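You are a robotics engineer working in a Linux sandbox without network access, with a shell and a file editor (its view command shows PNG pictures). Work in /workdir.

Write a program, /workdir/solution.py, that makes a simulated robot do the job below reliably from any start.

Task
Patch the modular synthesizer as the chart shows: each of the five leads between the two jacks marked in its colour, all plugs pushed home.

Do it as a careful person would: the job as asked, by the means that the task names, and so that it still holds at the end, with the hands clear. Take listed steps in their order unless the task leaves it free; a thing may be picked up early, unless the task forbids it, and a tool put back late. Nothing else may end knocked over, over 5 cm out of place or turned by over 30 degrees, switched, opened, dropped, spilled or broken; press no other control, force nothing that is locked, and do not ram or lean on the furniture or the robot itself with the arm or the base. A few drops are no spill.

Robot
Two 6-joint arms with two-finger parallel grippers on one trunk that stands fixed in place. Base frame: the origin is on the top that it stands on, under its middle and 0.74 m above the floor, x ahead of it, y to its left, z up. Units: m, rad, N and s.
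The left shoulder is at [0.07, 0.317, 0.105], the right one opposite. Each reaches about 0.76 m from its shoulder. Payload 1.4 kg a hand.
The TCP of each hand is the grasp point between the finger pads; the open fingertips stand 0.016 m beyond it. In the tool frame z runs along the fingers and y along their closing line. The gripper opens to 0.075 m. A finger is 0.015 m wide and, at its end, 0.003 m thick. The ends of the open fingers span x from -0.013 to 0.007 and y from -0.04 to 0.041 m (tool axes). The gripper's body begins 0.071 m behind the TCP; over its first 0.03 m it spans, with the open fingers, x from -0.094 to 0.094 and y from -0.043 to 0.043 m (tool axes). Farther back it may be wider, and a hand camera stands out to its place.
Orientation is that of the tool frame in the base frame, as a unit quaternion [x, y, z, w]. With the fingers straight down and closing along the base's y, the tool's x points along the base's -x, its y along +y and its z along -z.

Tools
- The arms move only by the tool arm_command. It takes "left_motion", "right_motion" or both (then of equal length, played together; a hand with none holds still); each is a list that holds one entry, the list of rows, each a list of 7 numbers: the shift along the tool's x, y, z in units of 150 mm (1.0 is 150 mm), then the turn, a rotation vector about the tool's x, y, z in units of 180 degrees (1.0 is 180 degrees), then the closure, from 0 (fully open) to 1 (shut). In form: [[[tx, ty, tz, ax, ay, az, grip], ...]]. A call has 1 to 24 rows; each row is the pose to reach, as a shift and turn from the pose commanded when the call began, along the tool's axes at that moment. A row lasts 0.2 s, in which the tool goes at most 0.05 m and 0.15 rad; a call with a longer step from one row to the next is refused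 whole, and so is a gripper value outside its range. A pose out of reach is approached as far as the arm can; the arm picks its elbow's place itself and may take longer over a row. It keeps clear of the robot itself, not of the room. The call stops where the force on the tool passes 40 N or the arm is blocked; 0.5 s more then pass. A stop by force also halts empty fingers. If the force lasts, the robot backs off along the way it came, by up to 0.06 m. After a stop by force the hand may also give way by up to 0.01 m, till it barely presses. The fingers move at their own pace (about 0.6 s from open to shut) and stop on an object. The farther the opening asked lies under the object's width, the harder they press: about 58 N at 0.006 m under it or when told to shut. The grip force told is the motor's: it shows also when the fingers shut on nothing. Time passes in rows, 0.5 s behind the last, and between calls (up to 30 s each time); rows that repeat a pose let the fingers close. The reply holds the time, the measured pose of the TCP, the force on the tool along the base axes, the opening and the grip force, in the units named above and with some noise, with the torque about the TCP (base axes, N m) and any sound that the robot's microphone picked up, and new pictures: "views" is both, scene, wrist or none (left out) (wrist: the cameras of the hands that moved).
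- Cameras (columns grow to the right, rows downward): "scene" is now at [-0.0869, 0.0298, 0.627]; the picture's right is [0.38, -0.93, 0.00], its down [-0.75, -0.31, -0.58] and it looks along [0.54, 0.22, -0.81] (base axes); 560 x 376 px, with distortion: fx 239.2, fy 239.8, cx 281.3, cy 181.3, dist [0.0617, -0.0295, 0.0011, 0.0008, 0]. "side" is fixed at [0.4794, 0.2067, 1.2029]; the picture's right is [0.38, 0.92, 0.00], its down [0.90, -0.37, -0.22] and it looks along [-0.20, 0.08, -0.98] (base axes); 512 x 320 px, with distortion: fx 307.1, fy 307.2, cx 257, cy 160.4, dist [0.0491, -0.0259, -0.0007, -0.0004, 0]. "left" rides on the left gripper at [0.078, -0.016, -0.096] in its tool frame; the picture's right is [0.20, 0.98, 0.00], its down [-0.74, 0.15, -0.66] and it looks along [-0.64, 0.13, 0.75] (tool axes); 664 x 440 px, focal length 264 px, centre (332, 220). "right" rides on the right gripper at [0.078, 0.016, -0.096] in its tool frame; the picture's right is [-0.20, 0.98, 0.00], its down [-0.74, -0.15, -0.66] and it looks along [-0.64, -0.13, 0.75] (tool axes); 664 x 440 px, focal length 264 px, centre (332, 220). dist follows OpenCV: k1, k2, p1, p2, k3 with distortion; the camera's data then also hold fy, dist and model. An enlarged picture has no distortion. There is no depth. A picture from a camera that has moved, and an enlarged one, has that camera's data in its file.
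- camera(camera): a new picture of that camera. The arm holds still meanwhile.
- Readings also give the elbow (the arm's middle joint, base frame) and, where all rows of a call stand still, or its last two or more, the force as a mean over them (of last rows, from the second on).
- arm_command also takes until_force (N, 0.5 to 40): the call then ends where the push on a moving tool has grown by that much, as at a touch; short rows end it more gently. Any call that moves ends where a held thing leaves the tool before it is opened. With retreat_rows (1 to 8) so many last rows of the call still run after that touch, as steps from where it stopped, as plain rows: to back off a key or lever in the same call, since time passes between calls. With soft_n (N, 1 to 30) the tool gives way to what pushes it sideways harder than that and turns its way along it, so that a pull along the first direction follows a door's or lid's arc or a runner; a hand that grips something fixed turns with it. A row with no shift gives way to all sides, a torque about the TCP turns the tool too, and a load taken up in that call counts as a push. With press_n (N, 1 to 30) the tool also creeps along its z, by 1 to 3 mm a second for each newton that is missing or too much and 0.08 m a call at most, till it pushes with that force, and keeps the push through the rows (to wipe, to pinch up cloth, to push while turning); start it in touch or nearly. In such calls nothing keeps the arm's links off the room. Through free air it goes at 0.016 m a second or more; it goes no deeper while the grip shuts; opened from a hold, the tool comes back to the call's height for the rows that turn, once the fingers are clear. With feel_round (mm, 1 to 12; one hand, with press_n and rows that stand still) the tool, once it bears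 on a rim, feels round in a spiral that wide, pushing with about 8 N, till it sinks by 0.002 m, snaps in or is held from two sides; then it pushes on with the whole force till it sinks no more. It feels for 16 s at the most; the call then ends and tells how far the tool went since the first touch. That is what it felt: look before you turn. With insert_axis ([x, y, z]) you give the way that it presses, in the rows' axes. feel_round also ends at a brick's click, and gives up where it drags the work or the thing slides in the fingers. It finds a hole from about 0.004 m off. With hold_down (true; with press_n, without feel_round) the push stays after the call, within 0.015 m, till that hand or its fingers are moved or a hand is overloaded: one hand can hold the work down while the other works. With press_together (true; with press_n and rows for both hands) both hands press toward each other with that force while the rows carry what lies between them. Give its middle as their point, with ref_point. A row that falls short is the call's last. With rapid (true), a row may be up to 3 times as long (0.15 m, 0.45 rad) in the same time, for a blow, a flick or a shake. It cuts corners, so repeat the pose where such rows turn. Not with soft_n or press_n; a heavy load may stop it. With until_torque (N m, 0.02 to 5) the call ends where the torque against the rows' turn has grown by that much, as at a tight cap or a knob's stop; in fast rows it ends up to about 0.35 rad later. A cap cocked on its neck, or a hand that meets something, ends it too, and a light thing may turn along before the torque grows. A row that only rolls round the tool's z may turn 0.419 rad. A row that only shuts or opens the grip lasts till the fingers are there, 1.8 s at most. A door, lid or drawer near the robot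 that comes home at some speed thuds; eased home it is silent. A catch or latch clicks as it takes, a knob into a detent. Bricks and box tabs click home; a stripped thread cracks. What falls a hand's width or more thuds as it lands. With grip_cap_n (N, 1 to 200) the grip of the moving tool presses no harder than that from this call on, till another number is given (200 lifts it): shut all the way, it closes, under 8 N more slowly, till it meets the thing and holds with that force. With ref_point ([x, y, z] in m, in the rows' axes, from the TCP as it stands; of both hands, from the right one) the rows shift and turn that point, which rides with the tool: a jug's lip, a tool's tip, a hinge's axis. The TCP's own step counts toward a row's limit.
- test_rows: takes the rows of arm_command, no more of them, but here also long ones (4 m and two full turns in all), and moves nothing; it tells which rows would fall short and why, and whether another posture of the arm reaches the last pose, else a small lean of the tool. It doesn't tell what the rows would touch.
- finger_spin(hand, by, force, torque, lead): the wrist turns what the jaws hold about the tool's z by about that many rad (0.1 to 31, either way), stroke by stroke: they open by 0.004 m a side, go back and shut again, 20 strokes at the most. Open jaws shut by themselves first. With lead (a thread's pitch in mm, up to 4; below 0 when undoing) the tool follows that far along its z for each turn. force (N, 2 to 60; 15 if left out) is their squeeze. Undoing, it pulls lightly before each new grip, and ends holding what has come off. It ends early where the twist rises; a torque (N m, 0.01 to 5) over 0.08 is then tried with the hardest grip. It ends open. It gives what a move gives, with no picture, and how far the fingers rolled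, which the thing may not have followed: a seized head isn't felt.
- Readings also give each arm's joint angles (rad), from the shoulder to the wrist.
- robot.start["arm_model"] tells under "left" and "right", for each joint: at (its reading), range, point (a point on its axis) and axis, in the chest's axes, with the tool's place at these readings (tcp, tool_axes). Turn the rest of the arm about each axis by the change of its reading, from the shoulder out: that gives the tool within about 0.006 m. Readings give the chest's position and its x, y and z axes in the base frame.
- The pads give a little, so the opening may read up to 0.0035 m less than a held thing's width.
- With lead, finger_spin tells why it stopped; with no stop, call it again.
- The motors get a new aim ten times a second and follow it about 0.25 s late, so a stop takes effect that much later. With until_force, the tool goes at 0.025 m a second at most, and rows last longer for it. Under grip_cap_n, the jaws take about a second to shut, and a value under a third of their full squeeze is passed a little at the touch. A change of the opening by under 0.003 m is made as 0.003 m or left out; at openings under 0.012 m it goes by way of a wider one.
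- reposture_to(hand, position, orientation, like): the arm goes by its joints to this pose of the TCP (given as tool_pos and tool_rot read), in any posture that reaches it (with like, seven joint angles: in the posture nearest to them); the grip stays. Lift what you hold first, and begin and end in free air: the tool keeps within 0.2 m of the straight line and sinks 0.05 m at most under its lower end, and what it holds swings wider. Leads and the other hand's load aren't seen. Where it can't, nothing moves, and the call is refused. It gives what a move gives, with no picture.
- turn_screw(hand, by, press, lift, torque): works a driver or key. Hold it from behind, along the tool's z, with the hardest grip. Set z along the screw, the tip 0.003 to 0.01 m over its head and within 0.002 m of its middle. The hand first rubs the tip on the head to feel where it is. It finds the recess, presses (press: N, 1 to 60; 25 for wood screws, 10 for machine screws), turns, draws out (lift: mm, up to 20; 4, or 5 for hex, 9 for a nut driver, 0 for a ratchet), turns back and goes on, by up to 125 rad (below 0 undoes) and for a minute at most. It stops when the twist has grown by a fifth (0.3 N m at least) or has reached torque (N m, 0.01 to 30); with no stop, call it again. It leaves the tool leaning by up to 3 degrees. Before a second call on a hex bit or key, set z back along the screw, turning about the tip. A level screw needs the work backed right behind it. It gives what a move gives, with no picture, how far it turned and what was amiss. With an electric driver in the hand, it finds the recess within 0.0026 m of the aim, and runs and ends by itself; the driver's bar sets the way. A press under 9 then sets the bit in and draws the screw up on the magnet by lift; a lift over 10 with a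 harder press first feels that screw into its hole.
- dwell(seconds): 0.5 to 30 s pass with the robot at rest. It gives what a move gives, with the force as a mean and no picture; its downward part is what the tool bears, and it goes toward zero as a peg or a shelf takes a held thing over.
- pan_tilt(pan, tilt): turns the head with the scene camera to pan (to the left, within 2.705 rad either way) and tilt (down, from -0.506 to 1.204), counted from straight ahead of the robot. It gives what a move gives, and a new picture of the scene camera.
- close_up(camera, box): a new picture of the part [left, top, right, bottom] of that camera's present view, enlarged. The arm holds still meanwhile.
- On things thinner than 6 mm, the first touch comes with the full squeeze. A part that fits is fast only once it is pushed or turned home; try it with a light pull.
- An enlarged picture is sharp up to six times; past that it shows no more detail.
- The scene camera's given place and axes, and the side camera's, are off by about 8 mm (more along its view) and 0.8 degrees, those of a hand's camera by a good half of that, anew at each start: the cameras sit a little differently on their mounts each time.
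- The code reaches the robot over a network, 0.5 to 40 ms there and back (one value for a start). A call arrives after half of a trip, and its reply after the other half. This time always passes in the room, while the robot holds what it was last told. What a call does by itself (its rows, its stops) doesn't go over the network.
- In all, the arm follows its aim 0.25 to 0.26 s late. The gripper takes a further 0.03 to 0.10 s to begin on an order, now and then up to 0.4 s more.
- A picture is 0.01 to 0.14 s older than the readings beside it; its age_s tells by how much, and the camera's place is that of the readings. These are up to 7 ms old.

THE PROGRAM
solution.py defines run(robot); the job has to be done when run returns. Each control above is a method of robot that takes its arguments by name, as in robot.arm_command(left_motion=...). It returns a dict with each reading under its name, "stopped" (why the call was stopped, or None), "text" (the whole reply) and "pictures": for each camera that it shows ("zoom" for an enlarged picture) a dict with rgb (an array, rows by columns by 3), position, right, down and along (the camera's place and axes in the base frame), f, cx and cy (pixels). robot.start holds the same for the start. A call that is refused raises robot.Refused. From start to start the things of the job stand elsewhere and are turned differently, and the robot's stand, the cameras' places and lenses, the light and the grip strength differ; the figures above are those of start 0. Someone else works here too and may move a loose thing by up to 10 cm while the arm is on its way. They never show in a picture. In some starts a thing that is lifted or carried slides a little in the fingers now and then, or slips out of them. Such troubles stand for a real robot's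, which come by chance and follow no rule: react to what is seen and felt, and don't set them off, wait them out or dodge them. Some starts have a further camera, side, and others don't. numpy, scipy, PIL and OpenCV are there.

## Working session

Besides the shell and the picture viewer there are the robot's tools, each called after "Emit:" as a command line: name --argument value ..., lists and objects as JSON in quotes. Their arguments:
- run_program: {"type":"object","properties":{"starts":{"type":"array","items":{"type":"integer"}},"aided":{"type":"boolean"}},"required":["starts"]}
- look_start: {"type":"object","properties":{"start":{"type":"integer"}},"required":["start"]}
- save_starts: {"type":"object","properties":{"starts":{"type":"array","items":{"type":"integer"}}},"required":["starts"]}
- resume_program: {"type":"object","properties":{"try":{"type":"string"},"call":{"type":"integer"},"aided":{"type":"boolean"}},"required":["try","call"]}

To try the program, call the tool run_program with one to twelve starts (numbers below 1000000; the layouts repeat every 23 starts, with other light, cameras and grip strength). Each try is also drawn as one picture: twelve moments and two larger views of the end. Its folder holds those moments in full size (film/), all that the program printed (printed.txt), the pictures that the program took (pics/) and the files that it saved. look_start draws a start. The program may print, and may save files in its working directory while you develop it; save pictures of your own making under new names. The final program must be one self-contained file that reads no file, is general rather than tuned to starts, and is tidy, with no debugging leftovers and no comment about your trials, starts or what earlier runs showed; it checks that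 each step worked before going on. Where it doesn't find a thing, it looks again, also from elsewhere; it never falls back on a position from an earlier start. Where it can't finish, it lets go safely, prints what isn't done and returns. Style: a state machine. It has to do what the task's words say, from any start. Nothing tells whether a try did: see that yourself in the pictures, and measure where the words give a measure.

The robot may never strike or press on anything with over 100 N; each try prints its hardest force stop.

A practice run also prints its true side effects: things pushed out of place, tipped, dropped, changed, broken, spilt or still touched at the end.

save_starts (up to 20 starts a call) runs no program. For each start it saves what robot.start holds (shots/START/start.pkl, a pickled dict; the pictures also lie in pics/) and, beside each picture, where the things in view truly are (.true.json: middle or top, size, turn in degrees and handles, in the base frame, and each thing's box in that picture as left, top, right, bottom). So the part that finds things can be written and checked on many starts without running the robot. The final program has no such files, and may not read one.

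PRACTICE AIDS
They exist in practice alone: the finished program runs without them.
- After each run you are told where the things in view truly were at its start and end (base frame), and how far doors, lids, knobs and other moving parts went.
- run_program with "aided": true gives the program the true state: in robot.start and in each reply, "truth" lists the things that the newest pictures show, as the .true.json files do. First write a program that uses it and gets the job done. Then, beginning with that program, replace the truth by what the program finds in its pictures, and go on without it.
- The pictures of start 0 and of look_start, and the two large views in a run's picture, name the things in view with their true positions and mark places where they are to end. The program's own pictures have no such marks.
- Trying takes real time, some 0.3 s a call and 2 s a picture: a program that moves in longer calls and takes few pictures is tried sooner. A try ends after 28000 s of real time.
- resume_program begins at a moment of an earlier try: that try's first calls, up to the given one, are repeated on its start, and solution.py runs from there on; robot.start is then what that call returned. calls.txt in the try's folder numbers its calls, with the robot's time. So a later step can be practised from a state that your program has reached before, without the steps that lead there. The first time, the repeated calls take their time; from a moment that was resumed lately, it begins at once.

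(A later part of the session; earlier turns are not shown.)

```bash
cd /workdir && cat src/a_geom.py src/e_arm.py
```

```text
import cv2
import numpy as np
from scipy import ndimage
from scipy.optimize import least_squares, minimize
from scipy.spatial.transform import Rotation

UP = np.array([0.0, 0.0, 1.0])


# ------------------------------------------------------------------ geometry

def unit(v):
    v = np.asarray(v, float)
    return v / np.maximum(np.linalg.norm(v, axis=-1, keepdims=True), 1e-12)


def exp_rot(v):
    return Rotation.from_rotvec(v).as_matrix()


def log_rot(R):
    return Rotation.from_matrix(R).as_rotvec()


def heading(angle):
    return np.array([np.cos(angle), np.sin(angle), 0.0])


def bearing(v):
    return float(np.arctan2(v[1], v[0]))


def wrap(angle):
    return (angle + np.pi) % (2 * np.pi) - np.pi


def hand_rot(facing, lean=0.0):
    """Tool pointing down, its camera side towards `facing`, the fingers leant that way by `lean`."""
    h = heading(facing)
    z = h * np.sin(lean) - UP * np.cos(lean)
    x = h * np.cos(lean) + UP * np.sin(lean)
    return np.column_stack([x, np.cross(z, x), z])


class Pose:
    """A rigid frame: origin p and axes in the columns of R."""

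    def __init__(self, p, R):
        self.p, self.R = np.array(p, float), np.array(R, float)

    def out(self, local):
        return np.asarray(local, float) @ self.R.T + self.p

    def into(self, points):
        return (np.asarray(points, float) - self.p) @ self.R

    def __mul__(self, other):
        return Pose(self.out(other.p), self.R @ other.R)

    def inverse(self):
        return Pose(-self.p @ self.R, self.R.T)


class View:
    """An undistorted picture with its pinhole camera."""

    def __init__(self, picture):
        self.rgb = np.ascontiguousarray(picture["rgb"])
        axes = np.column_stack([picture["right"], picture["down"], picture["along"]])
        self.pose = Pose(picture["position"], Rotation.from_matrix(axes).as_matrix())
        self.f = float(picture["f"])
        self.c = np.array([picture["cx"], picture["cy"]], float) - 0.5
        self.size = np.array(self.rgb.shape[1::-1])

    def project(self, points):
        q = self.pose.into(points)
        return self.c + self.f * q[..., :2] / np.maximum(q[..., 2:], 1e-4)

    def rays(self, pixels):
        xy = (np.asarray(pixels, float) - self.c) / self.f
        return np.concatenate([xy, np.ones_like(xy[..., :1])], -1) @ self.pose.R.T

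    def on_plane(self, pixels, frame):
        """Where the pixels' rays meet the frame's xy plane, in that frame."""
        o, d = frame.into(self.pose.p), self.rays(pixels) @ frame.R
        return o - d * o[2] / d[..., 2:]

    def inside(self, pixels, margin=0):
        return np.all((pixels >= margin) & (pixels <= self.size - 1 - margin), axis=-1)

    def sample(self, image, pixels):
        """The image's values at an array (rows, columns, 2) of pixels."""
        return cv2.remap(image, np.clip(pixels, -1e4, 1e4).astype(np.float32), None, cv2.INTER_LINEAR,
                         borderMode=cv2.BORDER_REPLICATE)


def grid(xs, ys):
    x, y = np.meshgrid(xs, ys, indexing="ij")
    return np.stack([x, y, np.zeros_like(x)], -1)


# ------------------------------------------------------------------ the arms

FULL_OPENING = 0.075


class Kinematics:
    """Closed-form kinematics of one arm, from the model that the robot gives."""

    def __init__(self, start, side):
        model, used = start["arm_model"][side], [0, 1, 3, 4, 5, 6]
        chest = Pose(start["chest position"], np.transpose(start["chest axes"]))
        self.level = np.array([0, 0, np.pi / 2, 0, np.pi / 2, 0])
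        self.range = np.array(model["range"])[used]
        chain, points, axes = chest, [], []
        for k, angle in zip(used, self.level):
            point, axis = np.array(model["point"][k]), unit(model["axis"][k])
            points.append(chain.out(point))
            axes.append(chain.R @ axis)
            R = exp_rot(axis * (angle - model["at"][k]))
            chain = chain * Pose(point - R @ point, R)
        tool = chain * Pose(model["tcp"], Rotation.from_matrix(np.transpose(model["tool_axes"])).as_matrix())
        wrist = np.array([points[4][0], points[4][1], points[5][2]])
        self.base, self.wrist, self.tool_R = points[0] * [1, 1, 0], tool.into(wrist), tool.R
        self.shoulder = (points[1] - self.base)[[0, 2]]
        self.upper, self.fore = (points[2] - points[1])[[0, 2]], (points[3] - points[2])[[0, 2]]
        self.link = wrist[0] - points[3][0]
        self.signs = np.sign([axes[0][2], 1, 1, 1, axes[4][2], axes[5][0]])

    def outward(self, point):
        return bearing(np.asarray(point) - self.base)

    def joints(self, pose):
        """The joint angles for a tool pose, limits not applied; None if it is too far."""
        wrist = pose.out(self.wrist) - self.base
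        turn = bearing(wrist)
        c, s = np.cos(turn), np.sin(turn)
        R = np.array([[c, s, 0], [-s, c, 0], [0, 0, 1]]) @ pose.R @ self.tool_R.T
        pitch, yaw = np.arctan2(-R[2, 0], R[0, 0]), np.arcsin(np.clip(R[1, 0], -1, 1))
        roll = np.arctan2(-R[1, 2], R[1, 1])
        reach = np.array([np.hypot(*wrist[:2]), wrist[2]]) - self.shoulder \
            - self.link * np.array([np.cos(pitch), -np.sin(pitch)])
        a, b, d = np.linalg.norm(self.upper), np.linalg.norm(self.fore), np.linalg.norm(reach)
        if not abs(a - b) < d < a + b - 0.004:
            return None
        upper = np.arctan2(reach[0], reach[1]) - np.arccos((a * a + d * d - b * b) / (2 * a * d))
        rest = reach - a * np.array([np.sin(upper), np.cos(upper)])
        fore = np.arctan2(rest[0], rest[1]) - np.arctan2(*self.fore)
        upper -= np.arctan2(*self.upper)
        return self.level + self.signs * [turn, upper, fore - upper, pitch - fore, yaw, roll]

    def links(self, q):
        """The places of shoulder, elbow, the forearm's end and the wrist at these joint angles."""
        turn, *bends = (self.signs * (q - self.level))[:4]
        points = [np.array([self.shoulder[0], 0, self.shoulder[1]])]
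        for (x, z), angle in zip((self.upper, self.fore, (self.link, 0.0)), np.cumsum(bends)):
            c, s = np.cos(angle), np.sin(angle)
            points.append(points[-1] + [c * x + s * z, 0, c * z - s * x])
        return Pose(self.base, exp_rot(UP * turn)).out(points)

    def tool(self, q):
        a = self.signs * (q - self.level)
        R = exp_rot(UP * a[0]) @ Rotation.from_euler("YZX", [a[1:4].sum(), a[4], a[5]]).as_matrix() @ self.tool_R
        return Pose(self.links(q)[-1] - R @ self.wrist, R)

    def slack(self, pose):
        """How far the joint nearest to a limit is from it, in rad; negative if the pose is out of reach."""
        q = self.joints(pose)
        return -1.0 if q is None else float(min((q - self.range[:, 0]).min(), (self.range[:, 1] - q).min()))

    def eased(self, pose, slack=0.03):
        """The pose, with the fingers tipped outwards as little as it takes to reach it; None if nothing helps."""
        hinge = np.cross(heading(self.outward(pose.out(self.wrist))), UP)
        for angle in np.radians(np.arange(0, 61, 1.5)):
            tipped = Pose(pose.p, exp_rot(hinge * angle) @ pose.R)
            if self.slack(tipped) > slack:
                return tipped
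        return None


class Arm:
    """One arm with its hand camera. `aim` is the commanded tool pose and `pose` the measured one."""

    def __init__(self, robot, side):
        self.robot, self.side = robot, side
        self.kin = Kinematics(robot.start, side)
        self.absorb(robot.start)
        self.aim, self.jaws = self.pose, FULL_OPENING
        pictures = robot.start["pictures"]
        self.lens = View(pictures[side]) if side in pictures else self.look()
        self.mount = self.pose.inverse() * self.lens.pose

    def absorb(self, reply):
        side = self.side
        self.reply = reply
        self.pose = Pose(reply[side + "_tool_pos"], Rotation.from_quat(reply[side + "_tool_rot"]).as_matrix())
        self.force = np.array(reply[side + "_contact_force"])
        self.opening = reply[side + "_opening"]

    def follow(self, poses, step=0.025, turn=0.1, hold=0, **options):
        """Go through the poses on straight lines; tells whether the last one was commanded."""
        rows, last = [], self.aim
        for pose in poses:
            shift, twist = pose.p - last.p, log_rot(last.R.T @ pose.R)
            n = max(1, int(np.ceil(max(np.linalg.norm(shift) / step, np.linalg.norm(twist) / turn))))
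            rows += [Pose(last.p + shift * k / n, last.R @ exp_rot(twist * k / n)) for k in range(1, n + 1)]
            last = pose
        rows += [last] * hold
        closure = float(np.clip(1 - self.jaws / FULL_OPENING, 0, 1))
        for k in range(0, len(rows), 24):
            steps = [self.aim.inverse() * row for row in rows[k:k + 24]]
            motion = [[*map(float, s.p / 0.15), *map(float, log_rot(s.R) / np.pi), closure] for s in steps]
            self.absorb(self.robot.arm_command(**{self.side + "_motion": [motion]}, **options))
            self.aim = rows[k:k + 24][-1]
            if self.reply["stopped"] or "out of reach" in self.reply["text"]:
                self.aim = self.pose
                return False
        return True

    def go(self, pose, **options):
        return self.follow([pose], **options)

    def shift(self, delta, **options):
        return self.go(Pose(self.aim.p + delta, self.aim.R), **options)

    def correct(self, target, gain=1.0, **options):
        """Move the command by what the measured pose lacks of the target."""
        twist = log_rot(target.R @ self.pose.R.T)
        return self.go(Pose(self.aim.p + gain * (target.p - self.pose.p), exp_rot(gain * twist) @ self.aim.R),
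                       **options)

    def set_jaws(self, opening, hold=0, **options):
        self.jaws = opening
        return self.go(self.aim, hold=hold, **options)

    def look(self, centre=None, zoom=1.0):
        """A picture of the hand camera, enlarged about a point if one is given."""
        if centre is None:
            return View(self.robot.camera(camera=self.side)["pictures"][self.side])
        self.lens.pose = self.pose * self.mount
        return enlarge(self.robot, self.side, self.lens, centre, zoom)


def enlarge(robot, camera, lens, centre, zoom):
    half = lens.size / (2.0 * zoom)
    middle = np.clip(lens.project(centre), half, lens.size - half)
    box = [float(v) for v in np.r_[middle - half, middle + half]]
    return View(robot.close_up(camera=camera, box=box)["pictures"]["zoom"])


class Head:
    """The scene camera on its pan and tilt mount."""

    def __init__(self, robot):
        self.robot = robot
        self.lens = View(robot.start["pictures"]["scene"])

    def look(self, centre, radius):
        """An undistorted picture of what lies within `radius` of a point; turns the head if it has to."""
        sight = np.asarray(centre) - self.lens.pose.p
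        half = self.lens.f * radius / np.linalg.norm(sight)
        if not self.lens.inside(self.lens.project(centre), min(1.3 * half, 0.4 * self.lens.size[1])):
            tilt = min(np.arctan2(-sight[2], np.hypot(*sight[:2])), 1.2)
            self.lens = View(self.robot.pan_tilt(pan=bearing(sight), tilt=float(tilt))["pictures"]["scene"])
        return enlarge(self.robot, "scene", self.lens, centre, max(self.lens.size[1] / (2 * half), 1.05))
```

```bash
cd /workdir && cat src/b_panel.py src/c_plug.py src/d_chart.py
```

```text
# ------------------------------------------------------------------ the synthesizer's panel

COLUMN_PITCH, ROW_PITCH = 0.062, 0.044
PANEL_Z, RING_RADIUS = 0.066, 0.008
CASE_X, CASE_Y = (-0.067, 0.123), 0.167
JACKS = [(column, row) for column in range(5) for row in range(3)]


def jack_place(jack):
    """A jack in the panel's frame: origin at the middle jack, x away from the robot, y to its left."""
    return np.array([(1 - jack[1]) * ROW_PITCH, (2 - jack[0]) * COLUMN_PITCH, 0.0])


JACK_PLACES = np.array([jack_place(jack) for jack in JACKS])


def whiteness(view):
    return np.log(view.rgb.min(axis=2).astype(np.float32) + 12.0)


def ring_response(view, white, frame, xs, ys, size=1.0):
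    """How much each place of the frame's plane looks like a light ring, of `size` jacks, on a dark ground."""
    step = (xs[1] - xs[0]) / size
    pixels = view.project(frame.out(grid(xs, ys)))
    flat = view.sample(white, pixels)
    n = int(0.0115 / step) + 1
    dx, dy = np.mgrid[-n:n + 1, -n:n + 1] * step
    radius, sector = np.hypot(dx, dy), np.floor(np.arctan2(dy, dx) / (np.pi / 4)) % 8
    contrasts = []
    for k in range(8):
        ring = (sector == k) & (radius > 0.0047) & (radius < 0.0074)
        ground = (sector == k) & (radius > 0.0087) & (radius < 0.0108)
        contrasts.append(cv2.filter2D(flat, -1, (ring / ring.sum() - ground / ground.sum()).astype(np.float32)))
    response = np.sort(contrasts, axis=0)[1:4].mean(axis=0)
    return np.clip(response, 0, 0.6) * view.inside(pixels, 2)


def ring_centre(view, white, frame, guess):
    """The middle of the ring near `guess` from its outer edge, and the share of the edge that was seen."""
    angles = np.linspace(0, 2 * np.pi, 48, endpoint=False)
    spokes = np.column_stack([np.cos(angles), np.sin(angles), 0 * angles])
    radii = np.arange(0.0052, 0.0109, 0.00015)
    centre, share = np.array(guess, float), 0.0
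    for _ in range(2):
        pixels = view.project(frame.out(centre + spokes[:, None] * radii[None, :, None]))
        profile = ndimage.gaussian_filter1d(np.exp(view.sample(white, pixels)), 2, axis=1)
        drop = -np.gradient(profile, axis=1)
        weight = np.maximum(drop - 0.6 * drop.max(axis=1, keepdims=True), 0) + 1e-9
        edge = (weight * radii).sum(axis=1) / weight.sum(axis=1)
        good = view.inside(pixels).all(axis=1) & (profile[:, 4] > 1.35 * profile[:, -5])
        basis = np.column_stack([spokes[:, :2], np.ones(len(angles))])
        fit = np.array([0.0, 0.0, RING_RADIUS])
        for band in (0.002, 0.001, 0.0006, 0.0004):
            used = good & (np.abs(edge - basis @ fit) < band)
            if used.sum() < 22:
                return centre, 0.0
            fit = np.linalg.lstsq(basis[used], edge[used], rcond=None)[0]
        if abs(fit[2] - RING_RADIUS) > 0.0012:
            return centre, 0.0
        centre, share = centre + [fit[0], fit[1], 0.0], used.mean()
    return centre, share


def search_panel(view, guess, reach, turn):
    """Slide and turn the jack pattern over the picture, about the guess, till it sits on the most rings."""
    step = 0.001
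    xs = np.arange(-ROW_PITCH - reach - 0.04, ROW_PITCH + reach + 0.04, step)
    ys = np.arange(-2 * COLUMN_PITCH - reach - 0.03, 2 * COLUMN_PITCH + reach + 0.03, step)
    response = ring_response(view, whiteness(view), guess, xs, ys)
    spread = ndimage.gaussian_filter(ndimage.maximum_filter(response ** 2, 7), 2)
    n = int(reach / step)
    best = (0.0, guess)
    for angle in np.arange(-turn, turn + 1e-6, np.radians(1.5)):
        R = exp_rot(UP * angle)
        cells = np.round(((JACK_PLACES @ R.T)[:, :2] - [xs[0], ys[0]]) / step).astype(int)
        padded = np.pad(spread, n)
        votes = sum(padded[i:i + 2 * n + 1, j:j + 2 * n + 1] for i, j in cells)
        i, j = np.unravel_index(votes.argmax(), votes.shape)
        if votes[i, j] > best[0]:
            best = (votes[i, j], guess * Pose([(i - n) * step, (j - n) * step, 0], R))
    return best[1]


def fit_panel(view, guess, tilt_doubt=0.05):
    """The panel's pose from the rings near their guessed places; also the jacks whose rings were seen."""
    white, panel, seen = whiteness(view), guess, {}
    for window in (0.011, 0.005, 0.002):
        offsets = np.arange(-window - 0.012, window + 0.0121, 0.001)
        found = {}
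        for jack, place in zip(JACKS, JACK_PLACES):
            if not view.inside(view.project(panel.out(place)), 4):
                continue
            response = ring_response(view, white, panel, place[0] + offsets, place[1] + offsets)[12:-12, 12:-12]
            i, j = np.unravel_index(response.argmax(), response.shape)
            if response[i, j] > 0.1:
                centre, share = ring_centre(view, white, panel, place + [offsets[12 + i], offsets[12 + j], 0])
                if share > 0.45:
                    found[jack] = (view.project(panel.out(centre)), share)
        if len(found) < 3:
            return guess, {}
        places = np.array([jack_place(jack) for jack in found])
        pixels = np.array([pixel for pixel, _ in found.values()])
        shares = np.array([share for _, share in found.values()])

        def moved(x):
            return guess * Pose(x[:3], exp_rot(x[3:]))

        def misses(x):
            return (view.on_plane(pixels, moved(x)) - places)[:, :2]

        def residuals(x):
            doubts = [0.02, 0.02, 0.01, tilt_doubt, tilt_doubt, 0.1]
            return np.r_[(misses(x) * shares[:, None]).ravel() / 0.0003, x / doubts]

        x = least_squares(residuals, np.zeros(6), loss="soft_l1", x_scale=0.01).x
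        x = least_squares(residuals, x, loss="cauchy", f_scale=2.0, x_scale=0.01).x
        panel = moved(x)
        seen = {jack: found[jack][1] for jack, miss in zip(found, np.linalg.norm(misses(x), axis=1)) if miss < 0.001}
    return (panel, seen) if len(seen) >= 3 else (guess, {})


# ------------------------------------------------------------------ colours and plugs

# Log ratios red/green and blue/green.
LEAD_CHROMA = {"red": (1.35, -0.25), "yellow": (0.23, -1.25), "green": (-0.72, -0.85),
               "blue": (-0.52, 0.60), "purple": (0.68, 0.74)}
GROUND_CHROMA = [(0.25, -0.48), (0.04, -0.08), (0.58, -0.50)]
COLOURS = list(LEAD_CHROMA)

# Outlines as (distance behind the tip, radius).
SHAFT = [(0.0, 0.0017), (0.0025, 0.0032), (0.030, 0.0032)]
BARREL = [(0.030, 0.006), (0.031, 0.007), (0.062, 0.007), (0.065, 0.0052)]
BOOT = [(0.065, 0.0042), (0.075, 0.0028)]
SHAFT_LENGTH, BARREL_MIDDLE, BARREL_RADIUS, PLUG_LENGTH = 0.030, 0.0475, 0.007, 0.075


def colour_maps(view):
    """For each lead colour, how surely each pixel has it (0 to 1)."""
    if not hasattr(view, "maps"):
        log = np.log(cv2.GaussianBlur(view.rgb.astype(np.float32), (0, 0), 0.7) + 7.0)
        a, b = log[..., 0] - log[..., 1], log[..., 2] - log[..., 1]
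        distances = np.array([np.hypot(a - p, b - q) for p, q in [*LEAD_CHROMA.values(), *GROUND_CHROMA]])
        weights = np.exp((distances.min(axis=0) - distances) / 0.09)
        view.maps = dict(zip(COLOURS, (weights / weights.sum(axis=0)).astype(np.float32)))
    return view.maps


class Plug:
    """A plug by the middle of its barrel and the direction in which its tip points."""

    def __init__(self, colour, middle, axis, score=0.0):
        self.colour, self.middle, self.axis, self.score = colour, np.array(middle, float), unit(axis), score

    def point(self, behind_tip):
        return self.middle + (BARREL_MIDDLE - behind_tip) * self.axis

    @property
    def tip(self):
        return self.point(0.0)

    def moved(self, pose):
        return Plug(self.colour, pose.out(self.middle), pose.R @ self.axis, self.score)

    def frame(self, eye):
        side = unit(np.cross(self.axis, eye - self.middle))
        return Pose(self.middle, np.column_stack([self.axis, side, np.cross(self.axis, side)]))


def silhouette(view, frame, outline, count):
    """Evenly spread points (in the plug's frame), pixels and outward normals of a turned part's silhouette."""
    angles = np.linspace(0, 2 * np.pi, 48, endpoint=False)
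    points = np.concatenate([np.column_stack([0 * angles + BARREL_MIDDLE - s, r * np.cos(angles), r * np.sin(angles)])
                             for s, r in outline])
    pixels = view.project(frame.out(points))
    order = cv2.convexHull(pixels.astype(np.float32), returnPoints=False).ravel()
    order = np.r_[order, order[0]]
    along = np.r_[0, np.cumsum(np.linalg.norm(np.diff(pixels[order], axis=0), axis=1))]
    at = (np.arange(count) + 0.5) / count * along[-1]
    local = np.column_stack([np.interp(at, along, points[order, k]) for k in range(3)])
    edge = np.diff(pixels[order], axis=0)[np.clip(np.searchsorted(along, at) - 1, 0, len(order) - 2)]
    normals = unit(np.column_stack([edge[:, 1], -edge[:, 0]]))
    spots = view.project(frame.out(local))
    normals *= np.sign(np.sum(normals * (spots - spots.mean(axis=0)), axis=1))[:, None]
    return local, spots, normals, pixels[order[:-1]].astype(np.float32)


def barrel_outline(view, frame):
    """The border of the coloured patch that the barrel makes in the picture."""
    local, spots, normals, hull = silhouette(view, frame, BARREL, 100)
    nearer = BOOT if frame.into(view.pose.p)[0] < 0 else SHAFT
    local2, spots2, normals2, hull2 = silhouette(view, frame, nearer, 40)

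    def depth(polygon, pixels):
        return np.array([cv2.pointPolygonTest(polygon, (float(u), float(v)), True) for u, v in pixels])

    pixel = view.f * 0.001 / frame_depth(view, frame)
    free, cut = depth(hull2, spots) < -0.3 * pixel, depth(hull, spots2) > 0.8 * pixel
    return np.r_[local[free], local2[cut]], np.r_[spots[free], spots2[cut]], np.r_[normals[free], -normals2[cut]]


def frame_depth(view, frame):
    return max(view.pose.into(frame.p)[2], 0.02)


def colour_edges(view, colour, spots, normals, reach, width):
    """Along each normal, the offset at which the colour ends, and how clearly."""
    step = max(width / 6, 0.25)
    n, k = int(reach / step) + 1, max(int(round(width / step)), 2)
    offsets = np.arange(-n - 2 * k, n + 2 * k + 1) * step
    pixels = spots[:, None] + offsets[None, :, None] * normals[:, None]
    member = view.sample(colour_maps(view)[colour], pixels)
    sums = np.cumsum(member, axis=1)
    at = np.arange(2 * k, 2 * k + 2 * n + 1)
    drop = ((sums[:, at - 1] - sums[:, at - 1 - k]) - (sums[:, at + k] - sums[:, at])) / k
    best = at[np.argmax(drop - 0.15 * np.abs(offsets[at]) / reach, axis=1)]
    clarity = np.clip(drop.max(axis=1), 0, 1) * view.inside(pixels[:, [0, -1]]).all(axis=1)
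    rgb = view.sample(view.rgb, pixels).astype(float)
    window = np.take_along_axis(rgb, (best[:, None] + np.arange(-k, k + 1))[..., None], axis=1)
    inner, outer = window[:, :k // 2 + 1].mean(axis=1), window[:, -(k // 2 + 1):].mean(axis=1)
    contrast = inner - outer
    share = np.sum((window - outer[:, None]) * contrast[:, None], axis=2) / (np.sum(contrast ** 2, axis=1) + 1)[:, None]
    return offsets[best] + (np.clip(share, 0, 1).sum(axis=1) - k - 0.5) * step, clarity


def fit_plug(view, plug, prior, hidden=None, reaches=(0.007, 0.004, 0.002, 0.001, 0.001)):
    """Fit the barrel's outline to the picture.

    `prior` gives a plug's deviations from what is known, in standard deviations, and `hidden` tells which
    points of the outline may be covered. The result's score is the share of the outline that fits.
    """
    for reach in reaches:
        frame = plug.frame(view.pose.p)
        scale = view.f / frame_depth(view, frame)
        local, spots, normals = barrel_outline(view, frame)
        if hidden is not None:
            free = ~hidden(frame.out(local))
            local, spots, normals = local[free], spots[free], normals[free]
        if len(local) < 12:
            return Plug(plug.colour, plug.middle, plug.axis)
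        offset, clarity = colour_edges(view, plug.colour, spots, normals, reach * scale, max(0.0008 * scale, 2.0))
        edges, weight = spots + offset[:, None] * normals, np.clip((clarity - 0.25) / 0.35, 0, 1)
        doubt = max(0.15 * reach * scale, 0.5)

        def moved(x):
            return frame * Pose(x[:3], exp_rot([0.0, x[3], x[4]]))

        def misses(x):
            return np.sum((view.project(moved(x).out(local)) - edges) * normals, axis=1)

        def residuals(x):
            miss, pose = misses(x) / doubt, moved(x)
            robust = np.sign(miss) * np.sqrt(np.log1p(miss ** 2))
            return np.r_[0.5 * weight * robust, prior(Plug(plug.colour, pose.p, pose.R[:, 0]))]

        x = least_squares(residuals, np.zeros(5), x_scale=[0.001] * 3 + [0.03] * 2, max_nfev=25).x
        score = np.mean((weight > 0.3) & (np.abs(misses(x)) < max(0.0005 * scale, 1.0)))
        plug = Plug(plug.colour, moved(x).p, moved(x).R[:, 0], score)
    return plug


def bar_kernel(angle, step, along, across):
    """An averaging kernel over a bar that spans `along` in the direction `angle`, and `across` on both sides."""
    n = int(np.hypot(max(np.abs(along)), across[1]) / step) + 1
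    dx, dy = np.mgrid[-n:n + 1, -n:n + 1] * step
    u, v = dx * np.cos(angle) + dy * np.sin(angle), np.abs(dy * np.cos(angle) - dx * np.sin(angle))
    bar = (u >= along[0]) & (u <= along[1]) & (v >= across[0]) & (v <= across[1])
    return (bar / bar.sum()).astype(np.float32)


def tip_evidence(view, plug):
    """Positive if the dark boot and the cord lie at the plug's tail and the bare shaft at its tip."""
    side = unit(np.cross(plug.axis, view.pose.p - plug.middle))

    def strip(image, distances, width):
        points = plug.middle + np.multiply.outer(distances, plug.axis)[:, None] \
            + np.multiply.outer(np.linspace(-width, width, 9), side)
        return view.sample(image, view.project(points)).astype(float)

    def tailness(sign):
        light = strip(view.rgb, sign * np.linspace(0.021, 0.026, 6), 0.002).max(axis=2)
        cord = strip(colour_maps(view)[plug.colour], sign * np.linspace(0.030, 0.042, 7), 0.004).max(axis=1)
        return cord.mean() - 0.7 * np.log(np.percentile(light, 70) + 15)

    return tailness(-1) - tailness(1)


def lying_plugs(view, colour, centre, half, height, in_sight):
    """The plugs of a colour on a level surface, within `half` of `centre`, at places that `in_sight` allows."""
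    step = 0.001
    xs, ys = (np.arange(c - half, c + half, step) for c in centre[:2])
    level = height + BARREL_RADIUS
    places = grid(xs, ys) + UP * level
    pixels = view.project(places)
    member = view.sample(colour_maps(view)[colour], pixels) * (view.inside(pixels) & in_sight(places))
    solid = cv2.morphologyEx(member, cv2.MORPH_OPEN, cv2.getStructuringElement(cv2.MORPH_ELLIPSE, (7, 7)))
    if solid.max() < 0.5:
        return []
    angles = np.radians(np.arange(0, 180, 10))
    match = np.array([cv2.filter2D(0.5 * (member + solid), -1, bar_kernel(a, step, (-0.017, 0.017), (0, 0.0062)))
                      - 0.7 * cv2.filter2D(solid, -1, bar_kernel(a, step, (-0.017, 0.017), (0.011, 0.015)))
                      for a in angles])
    best, plugs = match.max(axis=0), []
    for _ in range(5):
        i, j = np.unravel_index(best.argmax(), best.shape)
        if best[i, j] < 0.4:
            break
        plug = Plug(colour, [xs[i], ys[j], level], heading(angles[match[:, i, j].argmax()]))
        offset = places - plug.middle
        best[(np.abs(offset @ plug.axis) < 0.03) & (np.abs(offset @ np.cross(UP, plug.axis)) < 0.011)] = 0
        if tip_evidence(view, plug) < 0:
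            plug.axis = -plug.axis
        plug = fit_plug(view, plug, lambda p: [(p.middle[2] - level) / 0.003, p.axis[2] / 0.05],
                        reaches=(0.004, 0.002, 0.001))
        if tip_evidence(view, plug) < 0:
            plug.axis = -plug.axis
        if plug.score > 0.45:
            plugs.append(plug)
    return plugs


# Where the pads hold a plug that was taken off the table, in the tool frame.
PINCH = np.array([-0.003, 0.0, 0.011])


def pitch_in_hand(held):
    """The angle from the fingers' direction to a held plug's, counted towards the camera's side."""
    return float(np.arctan2(held.axis[0], held.axis[2]))


def held_plug(view, colour):
    """The plug between the fingers, from a hand camera's view whose pose is given in the tool frame."""
    near = np.sign(view.pose.p[1])

    def hidden(points):
        return (near * points[:, 1] > 0.004) & (points[:, 0] < 0.012) & (points[:, 2] < 0.021)

    def prior(plug):
        miss = np.cross(plug.middle - PINCH, plug.axis)[1]
        return [plug.middle[1] / 0.004, plug.axis[1] / 0.025, miss / 0.006, (plug.middle - PINCH) @ plug.axis / 0.015]

    along, across = np.mgrid[-0.027:0.0271:0.003, -0.0105:0.0106:0.007]
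    sign = np.where((np.abs(along) < 0.017) & (np.abs(across) < 0.007), 1.0, -0.7)
    guesses = []
    for angle in np.radians(np.arange(-30, 150, 6)):
        axis = np.array([np.sin(angle), 0, np.cos(angle)])
        for slide in np.arange(-0.016, 0.0161, 0.004):
            plug = Plug(colour, PINCH + slide * axis, axis)
            points = plug.frame(view.pose.p).out(np.stack([along, across, 0 * along], -1))
            guesses.append((np.sum(view.sample(colour_maps(view)[colour], view.project(points)) * sign), angle, plug))
    guesses.sort(key=lambda guess: -guess[0])
    other = next(guess for guess in guesses if abs(guess[1] - guesses[0][1]) > 0.35)
    return max((fit_plug(view, guess[2], prior, hidden) for guess in (guesses[0], other)), key=lambda p: p.score)


# ------------------------------------------------------------------ the chart

MARK_PLACES = JACK_PLACES * [0.049 / ROW_PITCH, 0.0745 / COLUMN_PITCH, 0]
CHART_LEAN = np.radians(20)


def chart_frame(panel, ahead=0.0, left=0.0, up=0.0, turn=0.0):
    """A chart standing behind the synthesizer: origin at its middle mark, x up its face, y to the left."""
    R = exp_rot(UP * (bearing(panel.R[:, 0]) + turn)) @ exp_rot([0, CHART_LEAN - np.pi / 2, 0])
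    return Pose(panel.out([0.186 + ahead, left, 0.068 + up]), R)


def read_chart(view, panel):
    """The chart's frame and, for each colour, the two jacks marked in it; None if that is not clear."""
    nominal, step = chart_frame(panel), 0.001
    xs, ys = np.arange(-0.12, 0.12, step), np.arange(-0.34, 0.34, step)
    light = np.log(view.rgb.max(axis=2).astype(np.float32) + 12.0)
    response = ring_response(view, light, nominal, xs, ys, size=1.2)
    wide = ndimage.gaussian_filter(ndimage.maximum_filter(response, 5), 1.5)

    def fit(x, image):
        spots = view.on_plane(view.project(chart_frame(panel, *x).out(MARK_PLACES)), nominal)
        return ndimage.map_coordinates(image, ((spots[:, :2] - [xs[0], ys[0]]) / step).T, order=1)

    smooth = ndimage.gaussian_filter(response, 1.0)
    guesses = [(ahead, left, 0.0, turn) for ahead in np.arange(-0.03, 0.05, 0.006)
               for left in np.arange(-0.12, 0.12, 0.004) for turn in np.arange(-0.15, 0.16, 0.05)]
    x = max(guesses, key=lambda x: fit(x, wide).sum())
    for image in (wide, smooth):
        simplex = x + np.r_[np.zeros((1, 4)), np.diag([0.003, 0.003, 0.003, 0.03])]
        x = minimize(lambda x: -fit(x, image).sum(), x, method="Nelder-Mead", options={"initial_simplex": simplex}).x
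    chart = chart_frame(panel, *x)
    patch = grid(*[np.linspace(-0.004, 0.004, 5)] * 2).reshape(-1, 3)
    pixels = view.project(chart.out(MARK_PLACES[:, None] + patch))
    marked = {colour: [jack for jack, share in zip(JACKS, view.sample(member, pixels).mean(axis=1)) if share > 0.5]
              for colour, member in colour_maps(view).items()}
    if np.sum(fit(x, smooth) > 0.15) < 14 or any(len(jacks) != 2 for jacks in marked.values()):
        return None
    return chart, marked
```

```bash
cd /workdir && cat src/f_room.py src/g_plan.py
```

```text
# ------------------------------------------------------------------ keeping clear of things

# The hand as spheres in the tool frame: a finger (x, z, radius) and the body (x, y, z, radius).
FINGER = np.array([(0.004, 0.013, 0.003), (-0.010, 0.013, 0.003), (0.003, -0.003, 0.005), (-0.016, -0.003, 0.005),
                   (0.001, -0.028, 0.009), (-0.030, -0.028, 0.009), (0.000, -0.056, 0.013), (-0.048, -0.054, 0.013),
                   (-0.082, -0.072, 0.012)])
BODY = np.array([(x, y, -0.094, 0.023) for x in (-0.012, -0.070) for y in (-0.022, 0.022)]
                + [(-0.044, 0, -0.125, 0.042), (-0.044, 0, -0.166, 0.038)])
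FINGERTIP = 0.016
TABLE = (np.array([-0.08, -0.38]), np.array([0.53, 0.95]))
BENCH = (np.array([0.508, -0.2, -1.0]), np.array([2.0, 2.0, 0.135]))
KNOB_ROW, CORD_ZONE = 0.078, 0.13


def box_distance(points, low, high):
    gap = np.maximum(low - points, points - high)
    return np.linalg.norm(np.maximum(gap, 0), axis=-1) + np.minimum(gap.max(axis=-1), 0)


def rod_distance(points, a, b):
    share = np.clip((points - a) @ (b - a) / max((b - a) @ (b - a), 1e-12), 0, 1)
    return np.linalg.norm(points - a - share[..., None] * (b - a), axis=-1)


def hand_spheres(arm, pose, opening):
    """Centres and radii of the spheres that cover a hand; the four at the fingertips come first."""
    fingers = [(x, side * (opening / 2 + r), z, r) for x, z, r in FINGER for side in (-1, 1)]
    camera = [(*arm.mount.p, 0.017), (*(arm.mount.p + BODY[-2, :3]) / 2, 0.012)]
    spheres = np.r_[fingers, BODY, camera]
    return pose.out(spheres[:, :3]), spheres[:, 3]


class Room:
    """Where the synthesizer, the chart and the seated plugs are, and how far the arms keep from them."""

    def __init__(self, arms):
        self.arms = arms
        self.panel = self.chart = None
        self.seated = {}

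    def level_at(self, point):
        """The height of what lies under a point."""
        x, y, _ = self.panel.into(point)
        return PANEL_Z if CASE_X[0] < x < CASE_X[1] and abs(y) < CASE_Y else 0.0

    def chart_distance(self, points):
        return box_distance(self.chart.into(points), [-0.3, -0.216, -0.2], [0.17, 0.216, 0.006])

    def case_distance(self, points):
        return box_distance(self.panel.into(points), [CASE_X[0], -CASE_Y, -1.0], [CASE_X[1], CASE_Y, 0.002])

    def cord_distance(self, points):
        """The distance to the space over the panel that the cords of seated plugs may fill."""
        if not self.seated:
            return np.ones(len(points))
        places = np.array([jack_place(jack) for jack in self.seated])
        return box_distance(self.panel.into(points), places.min(axis=0) - 0.06, places.max(axis=0) + [0.06, 0.06, CORD_ZONE])

    def distance(self, points, ignore=None):
        """The distance to the nearest thing that stands on the table or beside it."""
        distances = [box_distance(points, *BENCH), rod_distance(points, 0 * UP, UP) - 0.05]
        if self.panel is not None:
            local = self.panel.into(points)
            knobs = box_distance(local, [KNOB_ROW - 0.011, -0.135, 0], [KNOB_ROW + 0.011, 0.135, 0.015])
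            distances += [knobs, self.chart_distance(points)]
            distances += [rod_distance(local, jack_place(jack), jack_place(jack) + 0.045 * UP) - BARREL_RADIUS
                          for jack in self.seated if jack != ignore]
        return np.min(distances, axis=0)

    def in_sight(self, eye, places, height):
        """Which places lie on the table (height 0) or the panel, with neither chart nor case in front of them."""
        def crosses(frame, low, high):
            a, b = frame.into(eye), frame.into(places)
            share = a[2] / np.where(b[..., 2] == a[2], 1e-9, a[2] - b[..., 2])
            at = (a + share[..., None] * (b - a))[..., :2]
            return (share > 0) & (share < 1.15) & np.all((at > low) & (at < high), axis=-1)

        on_case = crosses(self.panel, [CASE_X[0], -CASE_Y], [CASE_X[1], CASE_Y])
        if height:
            return on_case
        on_table = np.all((places[..., :2] > TABLE[0]) & (places[..., :2] < TABLE[1]), axis=-1)
        return on_table & ~on_case & (self.case_distance(places) > -0.01) \
            & ~crosses(self.chart, [-0.13, -0.2], [0.16, 0.2])

    def loose_plugs(self, view, colour, centre, half):
        """The plugs of a colour that lie about within `half` of `centre`; the clearest first."""
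        plugs = [plug for height in (0.0, PANEL_Z) for plug in
                 lying_plugs(view, colour, centre, half, height, lambda p: self.in_sight(view.pose.p, p, height))]
        standing = [self.panel.out(jack_place(jack) + UP * 0.0175) for jack in self.seated if self.seated[jack] == colour]
        loose = []
        for plug in sorted(plugs, key=lambda p: -p.score):
            sight = unit(plug.middle - view.pose.p)
            if all(np.linalg.norm(np.cross(point - plug.middle, sight)) > 0.012
                   for point in standing + [other.middle for other in loose]):
                loose.append(plug)
        return loose

    def clearance(self, arm, pose, opening, held=None, touching=False, ignore=None):
        """The least gap between the arm at this pose and anything else; negative if it can't take the pose.

        `held` is a plug in the tool frame. With `touching`, the fingertips may rest on the table or the panel.
        """
        q = arm.kin.joints(pose)
        if q is None or arm.kin.slack(pose) < 0.02:
            return -1.0
        shoulder, elbow, fore, _ = arm.kin.links(q)
        points, radii = hand_spheres(arm, pose, opening)
        gaps = [rod_distance(points, arm.kin.base, shoulder) - radii - 0.045,
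                rod_distance(points, shoulder, elbow) - radii - 0.035]
        points, radii = np.r_[points, np.linspace(fore, elbow, 5)], np.r_[radii, np.full(5, 0.036)]
        if held is not None:
            points = np.r_[points, pose.out([held.tip, held.middle, held.point(PLUG_LENGTH)])]
            radii = np.r_[radii, 0.003, BARREL_RADIUS, 0.003]
        ground = points[:, 2] if self.panel is None else np.minimum(points[:, 2], self.case_distance(points))
        if touching:
            level = self.level_at(pose.p)
            ground[:8] = 1.0 if level else self.case_distance(points[:8])
        gaps += [ground - radii, self.distance(points, ignore) - radii]
        for other in self.arms:
            if other is not arm:
                joints = [*other.kin.links(other.kin.joints(other.aim)), other.aim.p]
                gaps += [rod_distance(points, a, b) - radii - 0.08 for a, b in zip(joints, joints[1:])]
        return float(min(gap.min() for gap in gaps))

    def route(self, arm, goal, held=None):
        """Poses that lead from the arm's aim to the goal with the most room, and the least gap on the way."""
        kin, start = arm.kin, arm.kin.eased(arm.aim, 0.0) or arm.aim

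        def raised(pose, height, reach):
            offset = (pose.p - kin.base) * [1, 1, 0]
            p = kin.base + unit(offset) * np.clip(np.linalg.norm(offset), 0.2 * (reach < 1), reach)
            return kin.eased(Pose(p + UP * max(height, pose.p[2]), pose.R), 0.05)

        def sweep(corners):
            joints = [kin.joints(pose) for pose in corners]
            path = []
            for a, b in zip(joints, joints[1:]):
                n = int(np.abs((b - a) * [3, 3, 3, 2, 2, 1]).max() / 0.2) + 1
                path += [kin.tool(a + (b - a) * k / n) for k in range(1, n + 1)]
            return path[:-1] + [goal]

        options = [[]]
        for height in (0.11, 0.16, 0.21, 0.27):
            first, last = raised(start, height, 1.0), raised(goal, height, 1.0)
            options += [[first, last], [first, raised(start, height, 0.27), raised(goal, height, 0.27), last]]
        best = (np.inf, None, -1.0)
        for vias in options:
            if all(via is not None for via in vias):
                path = sweep([start, *vias, goal])
                cost, least = 0.0, np.inf
                for before, pose in zip([start] + path, path):
                    points, radii = hand_spheres(arm, pose, arm.jaws)
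                    swept = np.linalg.norm(points - hand_spheres(arm, before, arm.jaws)[0], axis=1)
                    gap = self.clearance(arm, pose, arm.jaws, held)
                    among_cords = np.clip(1 - (self.cord_distance(points) - radii) / 0.02, 0, 2)
                    cost += swept.max() * (1 + 600 * max(0.025 - gap, 0)) + 6 * (swept * among_cords).max()
                    least = min(least, gap)
                    if cost > best[0]:
                        break
                else:
                    best = (cost, path, least)
        return best[1:]


# ------------------------------------------------------------------ choosing grips and places

WORK_OPENING, HOVER, LOW = 0.033, 0.065, 0.022
CORD_LENGTH = 0.36


def backed(pose, distance):
    """The pose drawn back along the fingers."""
    return Pose(pose.p - distance * pose.R[:, 2], pose.R)


def grip_pose(room, point, R):
    """The tool pose that has a lying thing between the pads, with the fingertips down on what it lies on."""
    pose = Pose(point - R @ PINCH, R)
    corners = pose.out([(x, y, FINGERTIP) for x in (-0.011, 0.005) for y in (-0.008, 0.008)])
    sunk = max(room.level_at(point), point[2] - 0.012) - corners[:, 2].min()
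    return backed(pose, sunk / max(-R[2, 2], 0.5))


def hover_pose(arm, grip):
    """From where a grip is approached: back along the fingers, tipped as far as the reach demands."""
    return arm.kin.eased(backed(grip, HOVER), 0.05)


def grip_room(room, arm, grip):
    """The least gap on the way down to a grip."""
    gap = room.clearance(arm, grip, WORK_OPENING, touching=True)
    if gap < 0:
        return gap
    hover = hover_pose(arm, grip)
    if hover is None:
        return -1.0
    return min(gap, *(room.clearance(arm, pose, WORK_OPENING, touching=True) for pose in (backed(grip, LOW), hover)))


def best_grip(room, arm, point, axis, tip_to_camera):
    """The cost and tool pose of the best grip across `axis`; with `tip_to_camera`, one fit for turning the plug."""
    options = []
    for facing in bearing(axis) + np.radians(np.arange(0, 360, 9)):
        for lean in np.radians(np.arange(-30, 31, 10)):
            R = hand_rot(facing, lean)
            x, y, z = axis @ R
            skew, pitch = abs(np.arcsin(y)), np.arctan2(x, z)
            if skew > 0.48 or tip_to_camera and not -0.1 < pitch < 1.8:
                continue
            cost = 1.3 * skew + 2 * skew ** 2 + (abs(lean - 0.17) * 0.6 if tip_to_camera else abs(lean) * 0.6)
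            options += [(cost + 1.2 * abs(roll) + 2 * roll ** 2, roll, R) for roll in np.radians(np.arange(-32, 33, 8))]
    best = (np.inf, None)
    for cost, roll, R in sorted(options, key=lambda option: option[0]):
        if cost >= best[0]:
            break
        grip = grip_pose(room, point, exp_rot(unit(axis * [1, 1, 0] + 1e-6 * R[:, 0]) * roll) @ R)
        gap = grip_room(room, arm, grip)
        if gap > 0:
            cost += 40 * max(0.012 - gap, 0) + 2 * max(0.12 - arm.kin.slack(backed(grip, LOW)), 0)
            best = min(best, (cost, grip), key=lambda option: option[0])
    return best


def pose_for(held, middle, axis, roll=0.0):
    """The tool pose that brings a plug held crosswise to a place, pointing along the level `axis`."""
    pitch = pitch_in_hand(held)
    R = hand_rot(bearing(axis), np.pi / 2 - pitch) if pitch > 0 else hand_rot(bearing(-axis), -np.pi / 2 - pitch)
    R = exp_rot(axis * roll) @ R
    return Pose(middle - R @ held.middle, R)


def best_drop(room, arm, held, anchor, clutter):
    """Where to lay a held plug so that the left hand can take it tip first: the plug there, and the tool pose.

    `anchor` is where the lead's other end is seated, if it is; `clutter` holds points of other leads.
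    """
    left, now = room.arms[0], held.moved(arm.pose)
    side = np.sign(room.panel.into(now.middle)[1])
    options = []
    for x in np.arange(-0.04, 0.13, 0.02):
        for y in CASE_Y + np.arange(0.055, 0.16, 0.02):
            middle = room.panel.out([x, side * y, 0]) * [1, 1, 0] + UP * BARREL_RADIUS
            for direction in np.radians(np.arange(0, 360, 12)):
                plug = Plug(held.colour, middle, heading(direction))
                tail = plug.point(PLUG_LENGTH + 0.03)
                cost = 0.35 * abs(wrap(direction - bearing(now.axis))) + 1.5 * np.linalg.norm(middle - now.middle) \
                    + 3 * (y - CASE_Y) + 20 * max(0.025 - room.case_distance(np.array([plug.tip, tail])).min(), 0)
                if anchor is not None:
                    cost += 20 * max(np.linalg.norm(tail - anchor) - 0.62 * CORD_LENGTH, 0)
                if len(clutter):
                    cost += 25 * max(0.04 - rod_distance(clutter, plug.tip, tail).min(), 0)
                options.append((cost, plug))
    best = (np.inf, None, None)
    for cost, plug in sorted(options, key=lambda option: option[0]):
        if cost >= best[0]:
            break
        pick = grip_pose(room, plug.middle, hand_rot(bearing(plug.axis), 0.0))
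        slack = left.kin.slack(backed(pick, LOW))
        gap = grip_room(room, left, pick) if slack > 0 else -1.0
        if gap < 0.005:
            continue
        cost += 2 * max(0.3 - slack, 0) + 20 * max(0.02 - gap, 0)
        for pitch, roll in np.radians([(0, 0), (12, 0), (-12, 0), (0, 12), (0, -12), (24, 0), (-24, 0)]):
            R = pose_for(held, plug.middle, plug.axis, roll).R @ exp_rot([0, pitch, 0])
            drop = grip_pose(room, plug.middle, R)
            if grip_room(room, arm, drop) > 0.003:
                best = min(best, (cost + abs(pitch) + abs(roll), plug, drop), key=lambda option: option[0])
                break
    return best[1:]


def pivot_path(room, arm, held, anchor, wanted):
    """Tool poses that wipe a lightly held plug's shaft along a side of the case till it is `wanted` off the fingers."""
    side = np.sign(room.panel.into(arm.pose.p)[1])
    facing = bearing(-side * room.panel.R[:, 1])
    pinch = held.middle + (PINCH - held.middle) @ held.axis * held.axis
    length, pitch = np.linalg.norm(held.tip - pinch), pitch_in_hand(held)
    best = (np.inf, None)
    for x in np.arange(-0.04, 0.11, 0.02):
        for first in np.radians([-15, -25, -35]):
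            last = max(first, np.radians(-22))
            slant, final = pitch + first, wanted + last
            top = length * np.cos(slant) - 0.020
            stations = [(length * np.sin(slant) + 0.022, top, first), (length * np.sin(slant) + 0.002, top, first),
                        (length * np.sin(0.6 * slant + 0.4 * final), length * np.cos(0.6 * slant) - 0.016, first),
                        (0.003 + (length - 0.017) * np.sin(final), (length - 0.017) * np.cos(final), last)]
            path = []
            for out, height, lean in stations:
                R = hand_rot(facing, lean)
                path.append(Pose(room.panel.out([x, side * (CASE_Y + out), 0.002 + height]) - R @ pinch, R))
            gap = min(room.clearance(arm, pose, 0.014) for pose in path)
            if gap > 0:
                cost = 40 * max(0.015 - gap, 0) + 2 * max(slant - 0.9, 0) + 0.3 * abs(first) + abs(x - 0.06)
                if anchor is not None:
                    cost += 6 * max(np.linalg.norm(path[0].p - anchor) - 0.17, 0)
                best = min(best, (cost, path), key=lambda option: option[0])
    return best[1]


def upright_pose(panel, held, R, jack, height):
    """The tool pose nearest to `R` that holds the plug square to the panel, its tip at a height over a jack."""
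    axis, down = R @ held.axis, -panel.R[:, 2]
    R = exp_rot(unit(np.cross(axis, down)) * np.arccos(np.clip(axis @ down, -1, 1))) @ R
    return Pose(panel.out(jack_place(jack) + UP * height) - R @ held.tip, R)


def best_stance(room, arm, held, jack, cord_end):
    """The hand's orientation for putting the held plug into a jack, its cord leaving towards `cord_end`."""
    wanted = bearing(room.panel.out(jack_place(jack)) - cord_end)
    best = (np.inf, None)
    for facing in np.radians(np.arange(0, 360, 6)):
        poses = [upright_pose(room.panel, held, hand_rot(facing, -pitch_in_hand(held)), jack, height)
                 for height in (0.02, -SHAFT_LENGTH)]
        gap = min(room.clearance(arm, pose, 0.02) for pose in poses)
        if gap > 0:
            slack = min(arm.kin.slack(pose) for pose in poses)
            cost = 0.4 * abs(wrap(facing - wanted)) + 60 * max(0.012 - gap, 0) + 5 * max(0.25 - slack, 0)
            best = min(best, (cost, poses[0].R), key=lambda option: option[0])
    return best[1]
```

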